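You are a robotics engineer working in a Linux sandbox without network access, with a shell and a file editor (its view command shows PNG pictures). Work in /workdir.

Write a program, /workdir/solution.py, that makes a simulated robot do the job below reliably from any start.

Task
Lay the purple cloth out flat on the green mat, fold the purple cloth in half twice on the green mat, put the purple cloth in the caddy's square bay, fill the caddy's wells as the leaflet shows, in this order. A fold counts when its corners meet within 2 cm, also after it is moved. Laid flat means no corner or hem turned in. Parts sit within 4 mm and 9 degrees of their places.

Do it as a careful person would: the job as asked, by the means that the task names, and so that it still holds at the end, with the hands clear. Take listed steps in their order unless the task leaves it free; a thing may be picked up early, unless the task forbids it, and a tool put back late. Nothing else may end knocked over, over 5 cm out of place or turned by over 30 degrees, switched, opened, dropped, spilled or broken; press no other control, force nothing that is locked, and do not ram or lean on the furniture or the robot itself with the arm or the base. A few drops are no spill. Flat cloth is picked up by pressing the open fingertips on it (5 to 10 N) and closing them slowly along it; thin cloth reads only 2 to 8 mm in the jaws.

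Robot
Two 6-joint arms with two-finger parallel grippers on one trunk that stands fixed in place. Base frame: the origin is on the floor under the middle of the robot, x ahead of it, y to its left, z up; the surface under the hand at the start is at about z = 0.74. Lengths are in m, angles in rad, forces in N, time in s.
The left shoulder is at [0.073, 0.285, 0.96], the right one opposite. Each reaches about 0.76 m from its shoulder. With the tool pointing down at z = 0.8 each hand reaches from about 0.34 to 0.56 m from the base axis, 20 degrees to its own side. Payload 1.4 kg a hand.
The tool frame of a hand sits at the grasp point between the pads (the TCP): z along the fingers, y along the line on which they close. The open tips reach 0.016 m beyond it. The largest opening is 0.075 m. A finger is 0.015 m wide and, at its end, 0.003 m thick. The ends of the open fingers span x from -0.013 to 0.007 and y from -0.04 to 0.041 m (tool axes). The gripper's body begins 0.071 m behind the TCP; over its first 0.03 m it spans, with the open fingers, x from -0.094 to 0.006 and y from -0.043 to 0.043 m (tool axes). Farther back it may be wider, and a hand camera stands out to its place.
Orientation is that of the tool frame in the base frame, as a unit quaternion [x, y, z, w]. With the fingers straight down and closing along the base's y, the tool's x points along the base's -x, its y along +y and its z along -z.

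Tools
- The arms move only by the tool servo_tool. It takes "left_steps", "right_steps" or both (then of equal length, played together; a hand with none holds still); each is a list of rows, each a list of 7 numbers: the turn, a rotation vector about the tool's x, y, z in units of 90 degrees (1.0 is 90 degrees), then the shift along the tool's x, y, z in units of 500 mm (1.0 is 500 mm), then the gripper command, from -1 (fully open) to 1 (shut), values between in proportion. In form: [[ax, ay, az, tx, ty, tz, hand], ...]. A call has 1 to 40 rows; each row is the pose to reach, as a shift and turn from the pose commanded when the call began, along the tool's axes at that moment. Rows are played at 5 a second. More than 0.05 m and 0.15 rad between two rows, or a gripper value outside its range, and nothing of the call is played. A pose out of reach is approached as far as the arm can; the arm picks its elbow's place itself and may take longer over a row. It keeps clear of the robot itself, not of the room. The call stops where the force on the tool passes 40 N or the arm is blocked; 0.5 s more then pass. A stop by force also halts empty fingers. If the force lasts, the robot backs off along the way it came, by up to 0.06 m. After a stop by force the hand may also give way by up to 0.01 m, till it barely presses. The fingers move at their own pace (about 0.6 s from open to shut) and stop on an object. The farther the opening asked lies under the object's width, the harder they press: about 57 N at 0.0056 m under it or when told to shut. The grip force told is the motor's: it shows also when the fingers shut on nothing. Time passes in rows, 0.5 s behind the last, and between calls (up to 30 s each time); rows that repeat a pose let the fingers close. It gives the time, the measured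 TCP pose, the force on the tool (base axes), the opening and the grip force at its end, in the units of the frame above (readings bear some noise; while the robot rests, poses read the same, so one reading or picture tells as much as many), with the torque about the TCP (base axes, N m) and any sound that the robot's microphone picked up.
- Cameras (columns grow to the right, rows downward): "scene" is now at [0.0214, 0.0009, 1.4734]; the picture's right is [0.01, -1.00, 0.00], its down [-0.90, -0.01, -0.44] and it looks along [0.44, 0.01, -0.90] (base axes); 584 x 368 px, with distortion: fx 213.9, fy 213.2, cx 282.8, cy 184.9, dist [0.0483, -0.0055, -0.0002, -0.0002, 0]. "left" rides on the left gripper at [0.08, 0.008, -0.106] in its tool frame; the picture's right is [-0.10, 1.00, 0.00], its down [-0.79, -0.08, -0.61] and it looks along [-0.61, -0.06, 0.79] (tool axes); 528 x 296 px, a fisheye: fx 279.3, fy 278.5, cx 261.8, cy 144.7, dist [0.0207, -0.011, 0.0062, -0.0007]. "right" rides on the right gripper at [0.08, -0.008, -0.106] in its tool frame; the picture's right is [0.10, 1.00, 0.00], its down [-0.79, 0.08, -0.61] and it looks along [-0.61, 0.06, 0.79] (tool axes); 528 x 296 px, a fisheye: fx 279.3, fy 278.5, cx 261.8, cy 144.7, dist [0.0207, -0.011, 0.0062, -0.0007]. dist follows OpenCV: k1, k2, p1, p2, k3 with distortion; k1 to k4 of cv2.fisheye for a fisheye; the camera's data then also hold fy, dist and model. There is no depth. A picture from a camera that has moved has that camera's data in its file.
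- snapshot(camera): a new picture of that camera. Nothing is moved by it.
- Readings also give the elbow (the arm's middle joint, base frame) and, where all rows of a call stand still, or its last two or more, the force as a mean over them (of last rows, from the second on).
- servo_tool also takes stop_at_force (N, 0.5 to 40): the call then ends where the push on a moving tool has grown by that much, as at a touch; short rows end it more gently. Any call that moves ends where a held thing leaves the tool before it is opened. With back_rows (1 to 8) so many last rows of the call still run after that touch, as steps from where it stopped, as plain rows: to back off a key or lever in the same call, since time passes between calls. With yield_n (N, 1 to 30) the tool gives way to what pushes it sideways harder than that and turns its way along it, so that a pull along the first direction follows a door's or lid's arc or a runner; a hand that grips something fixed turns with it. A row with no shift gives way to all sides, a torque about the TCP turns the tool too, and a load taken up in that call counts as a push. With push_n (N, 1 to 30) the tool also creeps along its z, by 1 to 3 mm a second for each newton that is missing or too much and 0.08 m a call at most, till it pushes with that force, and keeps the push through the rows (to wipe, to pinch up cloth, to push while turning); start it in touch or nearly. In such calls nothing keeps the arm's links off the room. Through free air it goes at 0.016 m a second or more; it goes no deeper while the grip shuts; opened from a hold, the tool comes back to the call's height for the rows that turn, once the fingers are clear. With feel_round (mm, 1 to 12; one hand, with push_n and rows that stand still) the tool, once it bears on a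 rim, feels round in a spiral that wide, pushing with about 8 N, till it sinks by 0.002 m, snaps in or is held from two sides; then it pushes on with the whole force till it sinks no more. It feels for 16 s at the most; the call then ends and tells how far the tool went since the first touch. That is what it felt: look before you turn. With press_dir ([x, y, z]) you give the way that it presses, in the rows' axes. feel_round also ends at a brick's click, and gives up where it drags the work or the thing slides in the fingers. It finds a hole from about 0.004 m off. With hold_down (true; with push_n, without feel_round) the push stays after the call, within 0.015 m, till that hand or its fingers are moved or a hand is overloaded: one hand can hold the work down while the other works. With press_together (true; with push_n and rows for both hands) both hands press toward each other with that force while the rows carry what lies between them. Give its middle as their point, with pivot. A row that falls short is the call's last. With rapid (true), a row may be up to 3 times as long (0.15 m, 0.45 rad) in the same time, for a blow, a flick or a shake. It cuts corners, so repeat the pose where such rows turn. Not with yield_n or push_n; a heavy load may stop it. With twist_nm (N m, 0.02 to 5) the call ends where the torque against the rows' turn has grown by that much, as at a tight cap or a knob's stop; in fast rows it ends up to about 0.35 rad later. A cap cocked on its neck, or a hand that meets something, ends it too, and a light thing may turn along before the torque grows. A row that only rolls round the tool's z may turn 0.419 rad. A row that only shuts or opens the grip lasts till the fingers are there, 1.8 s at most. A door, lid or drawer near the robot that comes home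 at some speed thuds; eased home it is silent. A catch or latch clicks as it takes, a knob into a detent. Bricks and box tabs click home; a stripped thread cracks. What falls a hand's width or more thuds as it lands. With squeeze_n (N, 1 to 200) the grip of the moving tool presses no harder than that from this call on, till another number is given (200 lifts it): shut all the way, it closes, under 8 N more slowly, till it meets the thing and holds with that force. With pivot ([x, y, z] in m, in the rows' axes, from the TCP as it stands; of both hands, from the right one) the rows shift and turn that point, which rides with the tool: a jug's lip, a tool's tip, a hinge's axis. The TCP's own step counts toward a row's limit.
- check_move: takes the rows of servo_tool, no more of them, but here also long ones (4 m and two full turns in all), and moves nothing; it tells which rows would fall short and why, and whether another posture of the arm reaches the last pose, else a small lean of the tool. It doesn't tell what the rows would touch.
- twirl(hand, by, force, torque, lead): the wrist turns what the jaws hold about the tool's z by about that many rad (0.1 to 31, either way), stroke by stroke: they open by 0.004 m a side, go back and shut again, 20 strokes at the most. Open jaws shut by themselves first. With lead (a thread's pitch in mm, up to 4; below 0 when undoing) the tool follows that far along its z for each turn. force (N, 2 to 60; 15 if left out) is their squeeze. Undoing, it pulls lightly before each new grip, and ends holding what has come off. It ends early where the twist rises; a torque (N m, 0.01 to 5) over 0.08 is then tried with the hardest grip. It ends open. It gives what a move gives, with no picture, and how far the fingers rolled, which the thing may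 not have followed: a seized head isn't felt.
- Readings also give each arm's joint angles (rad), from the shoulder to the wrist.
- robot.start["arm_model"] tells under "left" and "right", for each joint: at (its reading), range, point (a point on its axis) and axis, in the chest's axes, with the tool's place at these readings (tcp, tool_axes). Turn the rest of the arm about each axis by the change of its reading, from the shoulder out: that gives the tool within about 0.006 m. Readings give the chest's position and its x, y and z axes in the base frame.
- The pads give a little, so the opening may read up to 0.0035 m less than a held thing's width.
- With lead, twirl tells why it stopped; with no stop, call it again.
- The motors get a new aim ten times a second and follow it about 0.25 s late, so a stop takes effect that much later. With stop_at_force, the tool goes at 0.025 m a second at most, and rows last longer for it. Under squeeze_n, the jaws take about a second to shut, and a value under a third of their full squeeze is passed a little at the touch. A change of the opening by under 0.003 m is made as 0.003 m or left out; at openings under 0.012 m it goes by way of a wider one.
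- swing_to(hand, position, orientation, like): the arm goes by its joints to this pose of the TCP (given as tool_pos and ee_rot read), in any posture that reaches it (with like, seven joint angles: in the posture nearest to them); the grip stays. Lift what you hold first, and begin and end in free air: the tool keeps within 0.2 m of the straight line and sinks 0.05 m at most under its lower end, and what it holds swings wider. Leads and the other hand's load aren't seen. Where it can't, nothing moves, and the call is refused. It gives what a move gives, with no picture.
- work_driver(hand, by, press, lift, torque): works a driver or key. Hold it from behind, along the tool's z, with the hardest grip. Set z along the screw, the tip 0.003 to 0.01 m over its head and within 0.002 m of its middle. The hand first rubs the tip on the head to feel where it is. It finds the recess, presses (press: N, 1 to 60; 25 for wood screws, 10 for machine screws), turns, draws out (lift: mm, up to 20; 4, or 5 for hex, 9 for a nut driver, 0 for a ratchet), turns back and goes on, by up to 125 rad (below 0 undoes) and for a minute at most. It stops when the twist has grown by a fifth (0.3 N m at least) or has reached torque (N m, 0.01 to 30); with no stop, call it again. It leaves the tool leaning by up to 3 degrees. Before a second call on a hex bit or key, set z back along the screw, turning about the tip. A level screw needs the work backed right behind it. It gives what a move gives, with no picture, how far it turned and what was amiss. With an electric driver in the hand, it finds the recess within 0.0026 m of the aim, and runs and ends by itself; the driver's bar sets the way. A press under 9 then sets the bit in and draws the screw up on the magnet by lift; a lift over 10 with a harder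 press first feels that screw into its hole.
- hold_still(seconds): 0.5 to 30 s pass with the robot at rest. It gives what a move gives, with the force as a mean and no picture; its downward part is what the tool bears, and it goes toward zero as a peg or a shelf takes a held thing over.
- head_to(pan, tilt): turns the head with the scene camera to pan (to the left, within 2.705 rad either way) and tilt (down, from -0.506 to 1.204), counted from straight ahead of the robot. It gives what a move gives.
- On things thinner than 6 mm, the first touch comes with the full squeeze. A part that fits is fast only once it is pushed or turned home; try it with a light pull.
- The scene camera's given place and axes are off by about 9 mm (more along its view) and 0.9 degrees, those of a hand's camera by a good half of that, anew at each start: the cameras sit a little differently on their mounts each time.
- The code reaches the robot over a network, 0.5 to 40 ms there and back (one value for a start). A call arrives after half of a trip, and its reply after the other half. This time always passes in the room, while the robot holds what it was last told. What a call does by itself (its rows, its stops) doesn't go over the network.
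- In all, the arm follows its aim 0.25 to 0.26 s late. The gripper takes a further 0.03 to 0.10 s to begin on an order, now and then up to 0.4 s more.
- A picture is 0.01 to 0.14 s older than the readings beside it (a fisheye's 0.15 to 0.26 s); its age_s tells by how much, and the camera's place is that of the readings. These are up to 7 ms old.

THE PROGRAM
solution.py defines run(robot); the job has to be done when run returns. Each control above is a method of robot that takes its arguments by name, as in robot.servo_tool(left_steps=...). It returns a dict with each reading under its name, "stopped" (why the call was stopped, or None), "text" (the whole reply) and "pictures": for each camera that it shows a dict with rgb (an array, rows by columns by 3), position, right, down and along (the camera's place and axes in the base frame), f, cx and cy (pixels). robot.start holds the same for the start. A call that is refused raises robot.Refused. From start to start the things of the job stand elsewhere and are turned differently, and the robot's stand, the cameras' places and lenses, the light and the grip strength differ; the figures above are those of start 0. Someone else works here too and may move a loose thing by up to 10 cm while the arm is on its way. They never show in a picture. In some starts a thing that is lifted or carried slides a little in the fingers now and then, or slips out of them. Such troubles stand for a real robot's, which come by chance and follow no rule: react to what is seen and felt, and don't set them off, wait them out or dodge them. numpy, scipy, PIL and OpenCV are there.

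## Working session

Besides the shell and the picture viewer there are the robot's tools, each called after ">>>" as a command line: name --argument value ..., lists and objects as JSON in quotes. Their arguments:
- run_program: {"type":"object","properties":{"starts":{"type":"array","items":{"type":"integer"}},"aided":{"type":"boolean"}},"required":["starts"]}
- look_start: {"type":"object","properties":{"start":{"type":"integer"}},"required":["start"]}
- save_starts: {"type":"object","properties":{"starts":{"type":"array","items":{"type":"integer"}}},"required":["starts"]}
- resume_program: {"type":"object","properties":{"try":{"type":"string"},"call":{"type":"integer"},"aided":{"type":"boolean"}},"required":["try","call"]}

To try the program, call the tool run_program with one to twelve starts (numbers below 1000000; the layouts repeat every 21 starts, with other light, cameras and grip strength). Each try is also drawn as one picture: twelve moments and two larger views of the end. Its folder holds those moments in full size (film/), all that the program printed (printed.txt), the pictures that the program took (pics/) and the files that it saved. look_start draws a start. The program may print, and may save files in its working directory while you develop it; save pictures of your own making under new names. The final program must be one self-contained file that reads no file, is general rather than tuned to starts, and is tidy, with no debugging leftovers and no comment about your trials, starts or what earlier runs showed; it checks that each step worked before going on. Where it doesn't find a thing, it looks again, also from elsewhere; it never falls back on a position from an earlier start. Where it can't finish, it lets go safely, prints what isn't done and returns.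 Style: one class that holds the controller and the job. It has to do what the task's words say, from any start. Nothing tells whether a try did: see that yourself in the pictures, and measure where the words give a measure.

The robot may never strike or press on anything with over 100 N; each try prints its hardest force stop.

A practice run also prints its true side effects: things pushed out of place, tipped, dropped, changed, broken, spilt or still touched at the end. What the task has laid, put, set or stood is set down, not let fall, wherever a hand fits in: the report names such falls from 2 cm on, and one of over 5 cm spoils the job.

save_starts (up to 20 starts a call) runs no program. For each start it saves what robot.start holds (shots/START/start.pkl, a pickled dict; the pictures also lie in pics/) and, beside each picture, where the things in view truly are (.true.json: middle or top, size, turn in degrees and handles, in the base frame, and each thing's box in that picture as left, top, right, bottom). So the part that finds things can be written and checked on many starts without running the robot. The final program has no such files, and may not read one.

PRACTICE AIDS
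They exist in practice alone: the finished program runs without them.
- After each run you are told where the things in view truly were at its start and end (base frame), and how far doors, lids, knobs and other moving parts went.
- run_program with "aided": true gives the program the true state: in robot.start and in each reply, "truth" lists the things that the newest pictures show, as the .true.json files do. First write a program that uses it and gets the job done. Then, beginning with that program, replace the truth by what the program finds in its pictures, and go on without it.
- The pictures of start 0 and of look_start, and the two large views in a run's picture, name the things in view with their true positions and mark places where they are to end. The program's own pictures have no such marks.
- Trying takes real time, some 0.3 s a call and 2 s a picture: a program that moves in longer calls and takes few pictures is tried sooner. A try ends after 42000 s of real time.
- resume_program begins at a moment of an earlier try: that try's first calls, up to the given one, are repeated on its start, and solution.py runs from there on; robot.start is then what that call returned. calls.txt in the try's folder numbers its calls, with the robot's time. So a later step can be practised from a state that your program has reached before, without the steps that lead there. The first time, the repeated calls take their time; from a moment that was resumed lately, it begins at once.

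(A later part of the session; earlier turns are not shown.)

View /workdir/view/a.png

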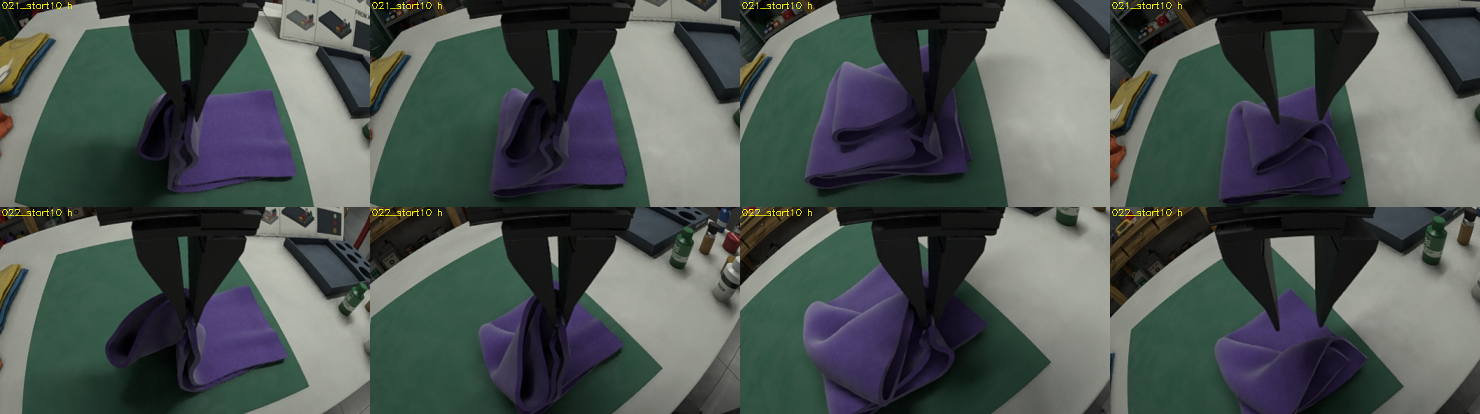

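```bash
cd /workdir; ls; ls src dev runs; cat mk.sh dbg.sh; cat src/p0_head.py src/p1_geo.py
```

```text
__pycache__
dbg.sh
dev
mk.sh
pics
runs
shots
solution.py
src
start0
view
dev:
L.py
base.py
cl.py
devtools.py
e1.py
e10.py
e11.py
e12.py
e13.py
e14.py
e15.py
e16.py
e2.py
e3.py
e4.py
e5.py
e6.py
e7.py
e8.py
e9.py
em.py
fing.py
fing2.py
geo.py
kin0.py
lag.py
lay.py
lib.py
mont.py
reg.py
show.py
t1.py
variant.txt
vis.py

runs:
004_start0
005_start10
005_start18
005_start2
006_start10
007_start10
008_start10
009_start10
010_start10
011_start10
012_start10
013_start10
014_start10
015_start10
015_start19
016_start10
017_start10
018_start10
019_start10
020_start10
021_start10
022_start10

src:
p0_head.py
p1_geo.py
p2_vis.py
p3_ctl.py
#!/bin/bash
# usage: mk.sh [experiment file]
cd /workdir
if [ -n "$1" ]; then cat src/p*.py dev/devtools.py "$@" > solution.py; else cat src/p*.py src/tail.py > solution.py; fi
python3 -m py_compile solution.py
#!/bin/bash
cd /workdir; for d in $(ls -td runs/*_start*/ | head -${1:-1} | tac); do echo "== $d"; cat $d/dbg.txt; done
"""Lay the purple cloth flat, fold it twice, stow it in the caddy and fill the caddy's wells.

The green mat anchors the frame in which everything is measured. Each hand picture is
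registered on the edges of the mat and the caddy, and these registrations keep a model of
each arm's errors up to date, so that all goals can be given as true poses.
"""
from contextlib import suppress
from types import SimpleNamespace

import cv2
import numpy as np
from scipy.optimize import least_squares
from scipy.spatial.transform import Rotation

# ---- The robot -------------------------------------------------------------------------
SIDE = {"left": 1, "right": -1}
JOINT_RANGE = np.array([[-2.583, 3.019], [-1.536, 2.059], [0.035, 3.054],
                        [-1.536, 1.536], [0.035, 3.107], [-2.059, 2.059]])
JOINT_LAG = np.array([0.005, 0.016, 0.012, 0.007, 0.007, 0.006])
MOST_ROLL = 1.92
UPPER_ARM, FOREARM, WRIST_DROP = 0.264, np.array([0.245, 0.0, 0.06]), 0.074
WRIST_TO_TCP = np.array([0.0439, 0.0, 0.1663])
DOWN = np.diag([-1.0, 1.0, -1.0])
UP = np.array([0.0, 0.0, 1.0])
FULL_OPENING = 0.075
TIP = np.array([0.0, 0.0, 0.016])
# Outline of the finger on the +y side as the hand camera sees it; y counts from its pad.
FINGER = np.array([[0.0082, 0.0221, -0.0532], [0.0072, 0.0071, -0.0141], [0.0054, 0.0033, 0.016],
                   [0.0046, 0.0007, 0.016], [-0.0052, 0.0006, 0.016], [-0.0166, 0.0003, 0.0004],
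                   [-0.0393, 0.0008, -0.0276]])
# Spread of an arm's errors: joint zeros, sag of joints 2 to 5, base place and tilt, tool place and tilt.
ARM_SPREAD = np.array([0.02, 0.03, 0.03, 0.04, 0.04, 0.04, 0.003, 0.003, 0.015, 0.015,
                       0.02, 0.02, 0.01, 0.012, 0.015, 0.02, 0.002, 0.002, 0.003, 0.007, 0.007, 0.007])

# ---- The things of the job -------------------------------------------------------------
TABLE_Z, MAT_Z, MAT_HALF = 0.74, 0.741, 0.22
# The caddy's own frame: x away from the robot, y from the wells towards the square bay.
CADDY_HALF = np.array([0.0965, 0.1575])
BAY_MIDDLE, BAY_HALF, BAY_Z, WALL_Z = np.array([0.0, 0.061]), 0.0925, 0.745, 0.77
BLOCK_Z, WELL_Z = 0.766, 0.746
WELLS = np.array([[-0.060, -0.0665, 0.026], [0.002, -0.0665, 0.023], [0.060, -0.0665, 0.020],
                  [-0.068, -0.1265, 0.012], [-0.027, -0.1265, 0.014], [0.018, -0.1265, 0.016],
                  [0.066, -0.1265, 0.018]])
CLOTH_SIDE = 0.30


class Trouble(Exception):
    """A step did not work out."""


# ---- Geometry --------------------------------------------------------------------------
def turn(vector):
    return Rotation.from_rotvec(vector).as_matrix()


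def turn_of(matrix):
    return Rotation.from_matrix(matrix).as_rotvec()


def about_x(angle):
    c, s = np.cos(angle), np.sin(angle)
    return np.array([[1, 0, 0], [0, c, -s], [0, s, c]])


def about_y(angle):
    c, s = np.cos(angle), np.sin(angle)
    return np.array([[c, 0, s], [0, 1, 0], [-s, 0, c]])


def about_z(angle):
    c, s = np.cos(angle), np.sin(angle)
    return np.array([[c, -s, 0], [s, c, 0], [0, 0, 1]])


def unit(vector):
    return vector / (np.linalg.norm(vector, axis=-1, keepdims=True) + 1e-12)


def wrap(angle, period=2 * np.pi):
    return (angle + period / 2) % period - period / 2


def heading(vector):
    return np.arctan2(vector[1], vector[0])


def at_height(point, z):
    return np.array([point[0], point[1], z])


def place(points, frame):
    """Points given in a frame (x, y, yaw) on the table, in the base frame."""
    return np.asarray(points, float) @ about_z(frame[2]).T + [frame[0], frame[1], 0]


def local(points, frame):
    return (np.asarray(points, float) - [frame[0], frame[1], 0]) @ about_z(frame[2])


def tool_axes(facing, lean=0.0, roll=0.0):
    """Fingers down, rolled about the vertical, then leaning their tips towards `facing`."""
    return about_z(facing) @ about_y(-lean) @ about_z(roll) @ DOWN


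def jaw_axes(closing, tilt=0.0, lean=0.0, flipped=False):
    """Fingers down and closing along the heading `closing`, their tips tilted that way and leaning across it."""
    return about_z(closing - np.pi / 2) @ about_x(tilt) @ about_y(-lean) @ about_z(np.pi * flipped) @ DOWN


def between(start, end, share):
    return (start[0] + share * (end[0] - start[0]),
            start[1] @ turn(share * turn_of(start[1].T @ end[1])))


def stride(start, end, length, angle):
    """How many steps of this length and this angle lie between two poses."""
    return max(np.linalg.norm(end[0] - start[0]) / length, np.linalg.norm(turn_of(start[1].T @ end[1])) / angle)


def clear_of_robot(pose):
    """Whether the wrist, the camera and the fingertips keep off the robot's shoulder plate."""
    for offset, least in ((-WRIST_TO_TCP - TIP, 0.2), ([0.08, 0, -0.122], 0.15), (np.zeros(3), 0.17)):
        x, y, z = pose[0] + pose[1] @ offset
        if x < least and abs(y) < 0.5 and 0.8 < z < 1.02:
            return False
    return True


def arm_base(hand):
    return np.array([0.06, 0.3 * SIDE[hand], 0.96])


def bearing(hand, point):
    return heading(np.asarray(point)[:2] - arm_base(hand)[:2])


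def distance(hand, point):
    return np.linalg.norm(np.asarray(point)[:2] - arm_base(hand)[:2])


def forward(hand, q):
    """The TCP's place and axes, and a point and the direction of each joint's axis."""
    side, base = SIDE[hand], arm_base(hand)
    axes = about_z(-side * q[0])
    point = base + axes @ [0.02, 0, 0]
    joints = [(base, -side * UP), (point, axes[:, 1])]
    axes = axes @ about_y(q[1])
    point = point + axes @ [0, 0, UPPER_ARM]
    joints.append((point, axes[:, 1]))
    axes = axes @ about_y(q[2] - np.pi / 2)
    point = point + axes @ FOREARM
    joints.append((point, axes[:, 1]))
    axes = axes @ about_y(q[3] - np.pi / 2)
    point = point - WRIST_DROP * axes[:, 2]
    joints.append((point, side * axes[:, 0]))
    axes = axes @ about_x(side * (q[4] - np.pi / 2))
    joints.append((point, side * axes[:, 2]))
    axes = axes @ about_z(side * q[5]) @ DOWN
    return point + axes @ WRIST_TO_TCP, axes, joints


def inverse(hand, pose):
    """Joint angles for a pose, and how far (rad) they stay inside the arm's reach."""
    side, forearm = SIDE[hand], np.linalg.norm(FOREARM)
    wrist = pose[0] - pose[1] @ WRIST_TO_TCP - arm_base(hand)
    swing = heading(wrist)
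    m = about_z(-swing) @ pose[1] @ DOWN
    pitch, yaw, roll = np.arctan2(m[0, 2], m[2, 2]), np.arcsin(-m[1, 2]), np.arctan2(m[1, 0], m[1, 1])
    out = np.hypot(wrist[0], wrist[1]) - 0.02 + WRIST_DROP * np.sin(pitch)
    up = wrist[2] + WRIST_DROP * np.cos(pitch)
    span = np.hypot(out, up)
    bend = np.arccos(np.clip((span ** 2 - UPPER_ARM ** 2 - forearm ** 2) / (2 * UPPER_ARM * forearm), -1, 1))
    shoulder = np.arctan2(out, up) - np.arctan2(forearm * np.sin(bend), UPPER_ARM + forearm * np.cos(bend))
    elbow = bend + np.arctan2(FOREARM[2], FOREARM[0])
    q = np.array([-side * swing, shoulder, elbow, pitch + np.pi - shoulder - elbow,
                  side * yaw + np.pi / 2, side * roll])
    return q, min((q - JOINT_RANGE[:, 0]).min(), (JOINT_RANGE[:, 1] - q).min(),
                  10 * (UPPER_ARM + forearm - span))


def true_pose(hand, q, errors, slopes=False):
    """Where the tool truly is at these readings; with `slopes` also the derivative by `errors`."""
    point, axes, joints = forward(hand, q)
    masses = [(1.2, (joints[1][0] + joints[2][0]) / 2), (1.0, (joints[2][0] + joints[3][0]) / 2),
              (0.4, joints[4][0]), (0.9, point + axes @ [-0.04, 0, -0.11])]
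    load = np.zeros(6)
    for j in range(1, 5):
        lever = sum(mass * (middle - joints[j][0]) for mass, middle in masses[j - 1:])
        load[j] = 9.8 * (lever[0] * joints[j][1][1] - lever[1] * joints[j][1][0])
    point, axes, joints = forward(hand, q + errors[:6] + load * np.r_[0, errors[6:10], 0])
    tilt, base = turn(errors[13:16]), arm_base(hand)
    pose = (base + errors[10:13] + tilt @ (point + axes @ errors[16:19] - base),
            tilt @ axes @ turn(errors[19:22]))
    if not slopes:
        return pose
    by_joint = np.array([np.r_[np.cross(axis, point - origin), axis] for origin, axis in joints]).T
    by_tilt = np.array([np.r_[np.cross(axis, point - base), axis] for axis in np.eye(3)]).T
    return pose, np.c_[by_joint, (by_joint * load)[:, 1:5], np.eye(6)[:, :3], by_tilt,
                       np.kron(np.eye(2), axes)]


def camera_on_tool(hand, shift):
    side = SIDE[hand]
    axes = Rotation.from_matrix(np.array([[-0.097 * side, 0.9953, 0.0], [-0.7877, -0.0768 * side, -0.6113],
                                          [-0.6084, -0.0593 * side, 0.7914]]).T).as_matrix()
    return np.array([0.0794, 0.0083 * side, -0.1055]) + shift[:3], turn(shift[3:]) @ axes


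def compose(outer, inner):
    return outer[0] + outer[1] @ inner[0], outer[1] @ inner[1]


def nudged(pose, change):
    return pose[0] + change[:3], turn(change[3:6]) @ pose[1]


def outline(corners, step, closed=True, trim=0.0):
    """Points along a polygon's sides, and the sides' directions there."""
    corners = np.asarray(corners, float)
    points, directions = [], []
    for a, b in zip(corners, np.roll(corners, -1, 0) if closed else corners[1:]):
        length = np.linalg.norm(b - a) - 2 * trim
        count = max(1, int(length / step))
        points.append(a + (trim + (np.arange(count)[:, None] + 0.5) / count * length) * unit(b - a))
        directions.append(np.tile(unit(b - a), (count, 1)))
    return np.concatenate(points), np.concatenate(directions)
```

```bash
cd /workdir; cat src/p2_vis.py
```

```text
# ---- Pictures --------------------------------------------------------------------------
def make_view(picture):
    """A picture with its lens, its pose and colour measures that do not depend on the light."""
    image = cv2.GaussianBlur(picture["rgb"].astype(np.float32), (0, 0), 0.8)
    logs, value = np.log(image + 6), image.mean(2)
    red, blue = logs[..., 0] - logs[..., 1], logs[..., 2] - logs[..., 1]
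    grey = (np.abs(red) < 0.25) & (np.abs(blue) < 0.3)
    white = grey & (value >= np.percentile(value[grey], 92)) if grey.any() else ~grey
    red, blue = red - np.median(red[white]), blue - np.median(blue[white])
    axes = Rotation.from_matrix(np.c_[picture["right"], picture["down"], picture["along"]]).as_matrix()
    return SimpleNamespace(
        rgb=picture["rgb"], pose=(np.array(picture["position"], float), axes),
        focal=np.array([picture["f"], picture["fy"]]), centre=np.array([picture["cx"], picture["cy"]]),
        lens=np.array(picture["dist"]), fisheye=picture["model"] == "fisheye",
        red=red, blue=blue, value=value / np.median(value[white]),
        colour=image / np.median(image[white], 0),
        green=((red < -0.25) & (blue < -0.02) & (blue > red)).astype(np.float32),
        purple=((red > 0.12) & (blue > 0.3)).astype(np.float32),
        hidden=np.zeros(value.shape, np.float32))


def project(view, points, pose=None):
    eye, axes = pose or view.pose
    seen, k = (np.asarray(points, float) - eye) @ axes, view.lens
    if view.fisheye:
        radius = np.hypot(seen[..., 0], seen[..., 1]) + 1e-12
        angle = np.arctan2(radius, seen[..., 2])
        a2 = np.minimum(angle ** 2, 2.2)
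        flat = seen[..., :2] * (angle * (1 + a2 * (k[0] + a2 * (k[1] + a2 * (k[2] + a2 * k[3])))) / radius)[..., None]
    else:
        x, y = np.moveaxis(seen[..., :2] / np.maximum(seen[..., 2:], 1e-3), -1, 0)
        r2 = np.minimum(x * x + y * y, 5)
        gain = 1 + r2 * (k[0] + r2 * (k[1] + r2 * k[4]))
        flat = np.stack([x * gain + 2 * k[2] * x * y + k[3] * (r2 + 2 * x * x),
                         y * gain + k[2] * (r2 + 2 * y * y) + 2 * k[3] * x * y], -1)
    return flat * view.focal + view.centre


def rays(view, pixels):
    flat = (np.asarray(pixels, float).reshape(-1, 2) - view.centre) / view.focal
    if view.fisheye:
        flat = cv2.fisheye.undistortPoints(flat[:, None], np.eye(3), view.lens)[:, 0]
    else:
        flat = cv2.undistortPoints(flat[:, None], np.eye(3), view.lens)[:, 0]
    return unit(np.c_[flat, np.ones(len(flat))]) @ view.pose[1].T


def on_plane(view, pixels, z):
    ray = rays(view, pixels)
    return view.pose[0] + ray * ((z - view.pose[0][2]) / np.minimum(ray[:, 2], -1e-3))[:, None]


def sample(image, pixels, outside=0):
    shape = pixels.shape[:-1]
    pixels = np.clip(pixels, -1e4, 1e4).astype(np.float32).reshape(shape[0], -1, 2)
    return cv2.remap(image, pixels[..., 0], pixels[..., 1], cv2.INTER_LINEAR,
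                     borderMode=cv2.BORDER_CONSTANT, borderValue=outside).reshape(shape + image.shape[2:])


def grid(frame, xs, ys, z):
    x, y = np.meshgrid(xs, ys, indexing="ij")
    return place(np.stack([x, y, np.full_like(x, z)], -1), frame)


def image_normals(view, points, directions, pose=None):
    """Pixels and outward normals of an outline that runs anticlockwise in the picture."""
    pixels = project(view, points, pose)
    along = unit(project(view, points + 1e-4 * directions, pose) - pixels)
    return pixels, np.c_[-along[:, 1], along[:, 0]]


def find_edges(view, pixels, normals, reach, kind):
    """Looks along each normal for an edge of this kind: where it is, and whether one is there."""
    steps = np.arange(-reach - 4, reach + 4.01, 0.5)
    line = pixels[:, None] + steps[None, :, None] * normals[:, None]
    value = sample(view.value, line)
    deep, inner, outer, beyond = slice(0, -16), slice(4, -12), slice(12, -4), slice(16, None)
    rise = value[:, 10:-6] - value[:, 6:-10]
    hidden = sample(view.hidden, line, 1) > 0
    ok = ~(hidden[:, inner] | hidden[:, outer] | hidden[:, 8:-8])
    cloth_or_mat = sample(view.green + view.purple, line) > 0.5
    if kind == "mat":
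        ok &= (sample(view.green, line[:, deep]) > 0.5) & (value[:, beyond] > 1.35 * value[:, deep])
        ok &= (np.abs(sample(view.red, line[:, beyond])) < 0.15) & ~cloth_or_mat[:, beyond]
    elif kind == "rim":
        ok &= (value[:, inner] < 0.55) & (value[:, beyond] > np.maximum(1.5 * value[:, inner], 0.35))
        ok &= (np.abs(sample(view.blue, line[:, beyond])) < 0.15) & ~cloth_or_mat[:, deep]
    elif kind == "well":
        ok &= (value[:, outer] < 0.55) & (value[:, outer] > 1.25 * value[:, inner])
        ok &= np.abs(sample(view.red, line[:, inner])) < 0.3
    elif kind == "brink":
        rise = -rise
        ok &= (value[:, inner] < 0.6) & (value[:, inner] > 1.3 * value[:, outer])
        ok &= np.abs(sample(view.red, line[:, inner])) < 0.3
    elif kind == "finger":
        ok = (value[:, inner] < 0.35) & (value[:, beyond] > 1.5 * value[:, inner]) & ~cloth_or_mat[:, deep]
    score = np.where(ok, rise, 0) * (1 - 0.3 * np.abs(steps[8:-8]) / reach)
    rows, best = np.arange(len(pixels)), np.clip(score.argmax(1), 1, score.shape[1] - 2)
    before, peak, after = rise[rows, best - 1], rise[rows, best], rise[rows, best + 1]
    found = (score[rows, best] > (0.015 if kind in ("well", "brink") else 0.035)) & (peak >= np.maximum(before, after))
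    offset = steps[8:-8][best] + found * 0.25 * (before - after) / np.minimum(before - 2 * peak + after, -1e-6)
    return pixels + offset[:, None] * normals, found


def match_edges(view, edges, reach, pose=None):
    """Model points of which the edge was found, with the pixel found and its normal."""
    matches = [(np.zeros((0, 3)), np.zeros((0, 2)), np.zeros((0, 2)))]
    for kind, points, directions in edges:
        if len(points):
            pixels, normals = image_normals(view, points, directions, pose)
            pixels, found = find_edges(view, pixels, normals, reach, kind)
            matches.append((points[found], pixels[found], normals[found]))
    return [np.concatenate(column) for column in zip(*matches)]


def mat_edges(frame):
    corners = np.array([[1, -1, 0], [1, 1, 0], [-1, 1, 0], [-1, -1, 0]]) * MAT_HALF + MAT_Z * UP
    return [("mat", *outline(place(corners, frame), 0.012, trim=0.008))]


def caddy_edges(frame, eye, wells=range(len(WELLS))):
    """The caddy's top edges and the rims of its wells, where they show a contrast from `eye`."""
    eye, (x, y) = local(eye, frame), CADDY_HALF
    block = outline([[-x, -0.04, BLOCK_Z], [-x, -y, BLOCK_Z], [x, -y, BLOCK_Z], [x, -0.04, BLOCK_Z]], 0.01, False, 0.005)
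    walls = outline([[x, -0.03, WALL_Z], [x, y, WALL_Z], [-x, y, WALL_Z], [-x, -0.03, WALL_Z]], 0.011, False, 0.005)
    edges = []
    for (points, directions), solid in ((block, True), (walls, False)):
        facing = ((eye - points) * np.cross(directions, UP)).sum(1) / (eye[2] - points[:, 2])
        edges.append(("rim", points[facing < -0.02], directions[facing < -0.02]))
        if solid:
            edges.append(("brink", points[facing > 0.15], directions[facing > 0.15]))
    angles = np.linspace(0, 2 * np.pi, 24, endpoint=False)
    spokes = np.c_[np.cos(angles), np.sin(angles), 0 * angles]
    for well in WELLS[list(wells)]:
        points = at_height(well, BLOCK_Z) + well[2] * spokes
        floor = points + (points - eye) * (BLOCK_Z - WELL_Z) / (eye[2] - BLOCK_Z)
        dark = np.linalg.norm(floor[:, :2] - well[:2], axis=1) > well[2] + 0.003
        edges.append(("well", points[dark], np.cross(UP, spokes[dark])))
    return [(kind, place(points, frame), directions @ about_z(frame[2]).T) for kind, points, directions in edges]


def finger_edges(opening):
    edges = []
    for side in (1, -1):
        corners = (FINGER + [0, opening / 2, 0]) * [1, side, 1]
        corners = corners if opening > 0.02 else corners[:4]
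        edges.append(("finger", *outline(corners[::side], 0.0025, closed=False)))
    return edges


def hand_mask(view, mount, opening):
    """The pixels that the hand's own fingers and body cover."""
    mask = np.zeros(view.value.shape, np.uint8)
    finger = np.r_[[[0.008, 0.026, -0.075], [0.008, 0.025, -0.06]], FINGER, [[-0.06, 0, -0.055], [-0.06, 0.02, -0.075]]]
    shapes = [(finger + [0, opening / 2, 0]) * [1, side, 1] for side in (1, -1)]
    shapes.append([[0.008, 0.06, -0.061], [0.008, -0.06, -0.061], [0.02, -0.06, -0.11], [0.02, 0.06, -0.11]])
    for shape in shapes:
        cv2.fillPoly(mask, [project(view, outline(shape, 0.004)[0], mount).round().astype(np.int32)], 1)
    return cv2.dilate(mask, np.ones((7, 7), np.uint8)).astype(np.float32)


def fit_edges(view, pose_for, edges_for, spread, reaches, change=None):
    """Finds the small change whose camera pose lays the model's edges on those of the picture.

    Gives the change, its information matrix and the number of edge points that agree.
    """
    change = np.zeros(len(spread)) if change is None else change
    for reach in reaches:
        pose = pose_for(change)
        points, pixels, normals = match_edges(view, edges_for(pose[0], reach), reach, pose)

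        def misfit(trial):
            across = ((project(view, points, pose_for(trial)) - pixels) * normals).sum(1)
            across = across / max(reach / 6, 0.4)
            return np.r_[np.sign(across) * np.sqrt(np.log1p(across ** 2)), trial / spread]

        fit = least_squares(misfit, change, x_scale=spread, max_nfev=30)
        change = fit.x
    slopes = fit.jac[:len(points)]
    return change, slopes.T @ slopes, int((np.abs(fit.fun[:len(points)]) < 1.4).sum())
```

```bash
cd /workdir; cat src/p3_ctl.py
```

```text
class Packer:
    """Controls the two arms and does the job with them."""

    def __init__(self, robot):
        self.robot = robot
        self.reply = robot.start
        self.command = {hand: self.joints(hand) for hand in SIDE}
        self.adrift = set(SIDE)
        self.opening = {hand: FULL_OPENING for hand in SIDE}
        self.errors = {hand: np.zeros(len(ARM_SPREAD)) for hand in SIDE}
        self.mount = {hand: camera_on_tool(hand, np.zeros(6)) for hand in SIDE}
        self.sightings = {hand: [] for hand in SIDE}
        self.scene_change = np.zeros(6)
        self.mat = None
        self.caddy = None
        self.filled = []

    # ---- Moving the arms ---------------------------------------------------------------
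    def read_pose(self, hand):
        return (np.array(self.reply[hand + "_tool_pos"], float),
                Rotation.from_quat(self.reply[hand + "_ee_rot"]).as_matrix())

    def joints(self, hand):
        return inverse(hand, self.read_pose(hand))[0]

    def pose(self, hand):
        """The true place of the fingertips and the tool's true axes, as far as they are known."""
        point, axes = true_pose(hand, self.joints(hand), self.errors[hand])
        return point + axes @ TIP, axes

    def width(self, hand):
        return self.reply[hand + "_gripper_width"]

    def solve(self, hand, pose):
        """The joint readings at which the fingertips are truly at `pose`, and the reach left over."""
        goal = reading = pose[0] - pose[1] @ TIP, pose[1]
        for _ in range(3):
            q = inverse(hand, reading)[0]
            read, true = forward(hand, q), true_pose(hand, q, self.errors[hand])
            reading = goal[0] + read[0] - true[0], read[1] @ true[1].T @ goal[1]
        return inverse(hand, reading)

    def reach(self, hand, tip, axes, spare=0.08):
        """The pose with the fingertips at `tip` that the arm can take with the least change of `axes`."""
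        q = self.solve(hand, (tip, axes))[0]
        read, true = forward(hand, q), true_pose(hand, q, self.errors[hand])
        across = about_z(bearing(hand, tip))[:, 1]
        for lean in sorted(np.arange(-1.2, 1.6, 0.02), key=abs):
            trial = turn(-lean * across) @ axes
            for _ in range(2):
                q, margin = inverse(hand, (tip - trial @ TIP + read[0] - true[0], read[1] @ true[1].T @ trial))
                trial = trial @ about_z(SIDE[hand] * (q[5] - np.clip(q[5], -MOST_ROLL, MOST_ROLL)))
            if margin > spare - 0.05 and clear_of_robot((tip, trial)) and self.solve(hand, (tip, trial))[1] > spare:
                return tip, trial
        raise Trouble(f"the {hand} hand cannot reach {np.round(tip, 2).tolist()}")

    def play(self, commands, openings=None, **options):
        """Plays equally long lists of joint commands. Tells whether they ran to their end."""
        count = len(next(iter(commands.values())))
        table = {hand: np.c_[np.r_[[self.command[hand]], rows],
                             np.r_[self.opening[hand],
                                   np.broadcast_to((openings or {}).get(hand, self.opening[hand]), count)]]
                 for hand, rows in commands.items()}
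        strides = np.zeros(count)
        for hand, rows in table.items():
            poses = [forward(hand, row)[:2] for row in rows]
            strides = np.maximum(strides, [stride(a, b, 0.047, 0.142) for a, b in zip(poses, poses[1:])])
        times = np.concatenate([np.linspace(i, i + 1, int(size) + 2)[1:] for i, size in enumerate(strides)])
        for chunk in np.array_split(times, (len(times) + 39) // 40):
            steps = {}
            for hand, rows in table.items():
                point, axes, _ = forward(hand, self.command[hand])
                rows = np.array([np.interp(chunk, np.arange(count + 1), column) for column in rows.T]).T
                steps[hand + "_steps"] = [
                    np.r_[turn_of(axes.T @ pose[1]) / (np.pi / 2), axes.T @ (pose[0] - point) / 0.5,
                          np.clip(1 - 2 * row[6] / FULL_OPENING, -1, 1)].tolist()
                    for row, pose in ((row, forward(hand, row)) for row in rows)]
                self.command[hand], self.opening[hand] = rows[-1, :6], rows[-1, 6]
            self.reply = self.robot.servo_tool(**steps, **options)
            cut_short = self.reply["stopped"] or any("out of reach" in key for key in self.reply)
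            if cut_short or "push_n" in options:
                self.command.update({hand: self.joints(hand) for hand in commands})
                self.adrift |= set(commands)
            if cut_short:
                return False
        return True

    def drive(self, paths, openings=None, rest=0, **options):
        """Takes the joints along their paths, leading each by as much as its friction holds it back."""
        commands = {}
        for hand, path in paths.items():
            last = self.joints(hand)
            lead, commands[hand] = self.command[hand] - last, []
            for q in list(path) + [path[-1]] * rest:
                lead, last = np.clip(lead + 3 * (q - last), -JOINT_LAG, JOINT_LAG), q
                commands[hand].append(q + lead)
        return self.play(commands, openings, **options)

    def follow(self, routes, step=0.03, openings=None, rest=0, adapt=False, **options):
        """Moves the fingertips in straight lines, the hands passing their n-th poses together.

        With `adapt` the hands lean and roll away from the given axes where their reach calls for it.
        """
        paths, last = {hand: [] for hand in routes}, {hand: self.pose(hand) for hand in routes}
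        for stage in zip(*routes.values()):
            goals = dict(zip(routes, stage))
            count = 1 + int(max(stride(last[hand], goals[hand], step, min(0.12, 6 * step)) for hand in goals))
            for hand, goal in goals.items():
                poses = [between(last[hand], goal, (i + 1) / count) for i in range(count)]
                paths[hand] += [self.solve(hand, self.reach(hand, *pose) if adapt else pose)[0] for pose in poses]
            last = goals
        return self.drive(paths, openings, rest, **options)

    def swing(self, goals, openings=None, rest=0):
        """Moves the hands through free air, each joint turning evenly."""
        ends = {hand: (self.joints(hand), self.solve(hand, goal)[0]) for hand, goal in goals.items()}
        count = 1
        for hand in goals:
            poses = [forward(hand, q)[:2] for q in np.linspace(*ends[hand], 9)]
            count = max(count, 1 + int(8 * max(stride(a, b, 0.045, 0.135) for a, b in zip(poses, poses[1:]))))
        return self.drive({hand: np.linspace(*ends[hand], count + 1)[1:] for hand in goals}, openings, rest)

    def settle(self, goals, tolerance=0.0015, tries=3):
        """Works off what the joints' friction leaves between the fingertips and their goal points."""
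        for _ in range(tries):
            commands = {}
            for hand, goal in goals.items():
                miss, (point, axes), q = goal - self.pose(hand)[0], self.read_pose(hand), self.joints(hand)
                if np.linalg.norm(miss) > tolerance:
                    change = inverse(hand, (point + miss, axes))[0] - q
                    slack = np.maximum(JOINT_LAG - np.sign(change) * (self.command[hand] - q), 0)
                    commands[hand] = [self.command[hand] + change + 0.8 * slack * np.clip(change / 0.002, -1, 1)]
            if not commands or not self.play(commands):
                return

    def press(self, hands, force=7.0):
        """Lowers fingertips that are about to touch till they bear on what lies under them."""
        heights = {hand: np.inf for hand in hands}
        for _ in range(8):
            commands = {}
            for hand, before in heights.items():
                heights[hand], push = self.pose(hand)[0][2], self.reply[hand + "_force"][2]
                if push < force or (push < 2 * force and before - heights[hand] > 0.0012):
                    point, axes, _ = forward(hand, self.command[hand])
                    depth = np.clip(0.0015 * (force - push), 0.003, 0.008)
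                    commands[hand] = [inverse(hand, (point - depth * UP, axes))[0]]
            if not commands or not self.play(commands):
                return

    def grip(self, openings, rows=1, **options):
        widths = {hand: np.linspace(self.opening[hand], end, rows + 1)[1:] for hand, end in openings.items()}
        return self.play({hand: [self.command[hand]] * rows for hand in openings}, widths, **options)

    def rise(self, *hands, z=0.9):
        """Lifts the hands clear, and there pins down any command that a stop has left unknown."""
        poses = {hand: self.pose(hand) for hand in hands}
        routes = {hand: [(at_height(tip, z), axes)] for hand, (tip, axes) in poses.items() if tip[2] < z - 0.01}
        if routes:
            self.follow(routes, 0.03, adapt=True)
        for hand in sorted(self.adrift & set(hands)):
            q = self.joints(hand)
            with suppress(self.robot.Refused):
                self.reply = self.robot.swing_to(
                    hand=hand, position=list(self.reply[hand + "_tool_pos"]),
                    orientation=list(self.reply[hand + "_ee_rot"]), like=list(self.reply[hand + "_joint angles"]))
                self.command[hand] = q
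                self.adrift.remove(hand)

    def park(self, *hands):
        """Takes the hands out of the scene camera's sight."""
        hands = hands or tuple(SIDE)
        self.rise(*hands)
        self.swing({hand: (arm_base(hand) + [0.02, 0.23 * SIDE[hand], 0.015], tool_axes(1.48 * SIDE[hand], 0.1))
                    for hand in hands}, {hand: FULL_OPENING for hand in hands})

    # ---- Looking -----------------------------------------------------------------------
    def snapshot(self, camera):
        return make_view(self.robot.snapshot(camera=camera)["pictures"][camera])

    def landmarks(self, eye, reach, caddy=True):
        edges = mat_edges(self.mat)
        if caddy and self.caddy is not None and reach < 8 and np.linalg.norm(eye[:2] - self.caddy[:2]) < 0.42:
            edges += caddy_edges(self.caddy, eye, [i for i in range(len(WELLS)) if i not in self.filled])
        return edges

    def scene(self):
        """A picture from the head, registered on the mat."""
        view = self.snapshot("scene")
        given = view.pose

        def pose_for(change):
            return compose(given, nudged((np.zeros(3), np.eye(3)), self.scene_change + change))

        change, _, count = fit_edges(view, pose_for, lambda eye, reach: mat_edges(self.mat),
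                                     np.array([0.002] * 3 + [0.004] * 3), (4, 2.5))
        view.pose = pose_for(change if count > 30 else np.zeros(6))
        return view

    def look(self, hand, learn=True, caddy=True):
        """A picture from a resting hand, registered on the mat and the caddy."""
        self.reply = self.robot.hold_still(seconds=0.5)
        view = self.snapshot(hand)
        self.register(hand, view, learn, caddy)
        return view

    def register(self, hand, view, learn=True, caddy=True, coarse=False):
        mount = self.mount[hand]
        if not hasattr(view, "joints"):
            read_axes = view.pose[1] @ camera_on_tool(hand, np.zeros(6))[1].T
            view.joints = inverse(hand, (self.read_pose(hand)[0], read_axes))[0]
            view.opening = self.width(hand)
        view.hidden = np.maximum(view.hidden, hand_mask(view, mount, view.opening))
        tool = true_pose(hand, view.joints, self.errors[hand])
        spread, reaches = np.array([0.0025] * 3 + [0.007] * 3), (7, 4, 2.5)
        if coarse:
            spread, reaches = np.array([0.015] * 3 + [0.05] * 3), (45, 30, 18, 10, 6, 3, 2.5)
        change, weight, view.support = fit_edges(
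            view, lambda change: compose(nudged(tool, change), mount),
            lambda eye, reach: self.landmarks(eye, reach, caddy), spread, reaches)
        view.tool = nudged(tool, change)
        view.pose = compose(view.tool, mount)
        if learn and view.support >= 25:
            certainty = np.linalg.inv(4 * np.linalg.inv(weight + np.diag(spread ** -2.0) / 50)
                                      + np.diag([0.0008] * 3 + [0.002] * 3) ** 2)
            self.sightings[hand].append((view.joints, view.tool, np.linalg.cholesky(certainty).T))
            self.fit_arm(hand)

    def fit_arm(self, hand):
        errors = self.errors[hand]
        for _ in range(3):
            slopes, misses = [np.diag(1 / ARM_SPREAD)], [-errors / ARM_SPREAD]
            for q, seen, weight in self.sightings[hand][-40:]:
                pose, slope = true_pose(hand, q, errors, slopes=True)
                miss = weight @ np.r_[seen[0] - pose[0], turn_of(seen[1] @ pose[1].T)]
                trust = 1 / np.sqrt(1 + miss @ miss / 12)
                slopes.append(trust * weight @ slope)
                misses.append(trust * miss)
            errors = errors + np.linalg.lstsq(np.concatenate(slopes), np.concatenate(misses), rcond=None)[0]
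        self.errors[hand] = errors

    def viewpoint(self, hand, target, away=0.3, roll=0.0, lowest=0.88, slant=None):
        """A reachable pose from which the hand's camera sees `target` just clear of the fingertips."""
        facing, options = bearing(hand, target), []
        eye, lens = self.mount[hand]
        sight = unit(lens @ [0, -0.27, 1])
        for lean in np.arange(-0.7, 0.75, 0.05):
            for extra in np.arange(0, 0.2, 0.02):
                axes = tool_axes(facing, lean, roll)
                point = target - axes @ (eye + (away + extra) * sight)
                if point[2] >= lowest and point[0] > 0.2 and distance(hand, point) > 0.17 and inverse(hand, (point, axes))[1] > 0.15:
                    tilt = np.arccos(-(axes @ sight)[2])
                    options.append((abs(tilt - (slant or 0)) + 3 * extra, len(options), (point + axes @ TIP, axes)))
                    break
        return min(options)[2] if options else None

    def find_mat(self):
        """Turns the head till the mat is found, then centres it between mat and caddy."""
        for pan in (0.0, 0.6, -0.6):
            self.reply = self.robot.head_to(pan=pan, tilt=1.0)
            view = self.snapshot("scene")
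            steps = np.arange(-1.0, 1.0, 0.004)
            points = grid((0, 0, 0), steps[steps > 0.05], steps, MAT_Z)
            green = cv2.morphologyEx((sample(view.green, project(view, points)) > 0.5).astype(np.uint8),
                                     cv2.MORPH_OPEN, np.ones((5, 5), np.uint8))
            count, labels, stats, _ = cv2.connectedComponentsWithStats(green)
            if count < 2 or stats[1:, 4].max() * 0.004 ** 2 < 0.08:
                continue
            patch = points[labels == 1 + stats[1:, 4].argmax()]
            yaw = wrap(np.radians(cv2.minAreaRect(patch[:, :2].astype(np.float32))[2]), np.pi / 2)
            square = local(patch, (0, 0, yaw))
            middle = place([square[:, 0].max() - MAT_HALF, square[:, 1].min() + MAT_HALF, 0], (0, 0, yaw))
            self.mat = np.r_[middle[:2], yaw]
            focus = place([0, -0.2, TABLE_Z], self.mat)
            self.reply = self.robot.head_to(pan=float(heading(focus)), tilt=1.0)
            self.reply = self.robot.hold_still(seconds=0.5)
            view = self.snapshot("scene")
            given, frame = view.pose, self.mat

            def pose_for(change):
                eye, axes = compose(given, nudged((np.zeros(3), np.eye(3)), change))
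                moved = frame + change[6:]
                return place(local(eye, moved), frame), about_z(-change[8]) @ axes

            change, _, count = fit_edges(view, pose_for, lambda eye, reach: mat_edges(frame),
                                         np.array([0.007] * 3 + [0.01] * 3 + [0.05, 0.05, 0.1]), (12, 7, 4, 2.5))
            if count > 60:
                self.mat, self.scene_change = frame + change[6:], change[:6]
                return
        raise Trouble("the green mat is not to be seen")

    def calibrate(self, hand):
        """Learns how the camera sits on the hand and how the arm errs, from views of the mat."""
        corner = place([-0.08, -0.1 if hand == "left" else -0.22, MAT_Z], self.mat)
        shots = [(corner, 0.36, 0.0, 0.6), (corner, 0.36, 1.0, 0.6), (corner, 0.36, -1.0, 0.6),
                 (place([0.18, -0.2, MAT_Z], self.mat), 0.3, 0.0, 0.8),
                 (place([0.16, 0.16 if hand == "left" else -0.2, MAT_Z], self.mat), 0.3, 0.5 * SIDE[hand], 0.5),
                 (place([-0.15, -0.2, MAT_Z], self.mat), 0.3, -0.4, 0.3)]
        views = []
        for target, away, roll, slant in shots:
            pose = self.viewpoint(hand, target, away, roll, 0.9, slant)
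            if pose is not None:
                self.swing({hand: pose}, {hand: 0.0 if len(views) % 2 else FULL_OPENING}, rest=2)
                view = self.snapshot(hand)
                read_axes = view.pose[1] @ camera_on_tool(hand, np.zeros(6))[1].T
                view.joints, view.opening = inverse(hand, (self.read_pose(hand)[0], read_axes))[0], self.width(hand)
                views.append(view)
        shift, spread = np.zeros(6), np.array([0.004] * 3 + [0.006] * 3)
        for reach in (22, 12, 6, 3, 2):
            matches = [(view, *match_edges(view, finger_edges(view.opening), reach, camera_on_tool(hand, shift)))
                       for view in views]

            def misfit(trial):
                mount = camera_on_tool(hand, trial)
                return np.concatenate([((project(view, points, mount) - pixels) * normals).sum(1) * 4 / reach
                                       for view, points, pixels, normals in matches] + [trial / spread])

            shift = least_squares(misfit, shift, loss="soft_l1", x_scale=spread).x
        self.mount[hand] = camera_on_tool(hand, shift)
        for coarse in (True, True, False):
            self.sightings[hand] = []
            for view in views:
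                self.register(hand, view, caddy=False, coarse=coarse)
        if len(self.sightings[hand]) < 3:
            raise Trouble(f"the {hand} hand's camera does not find the mat")
        return views
```

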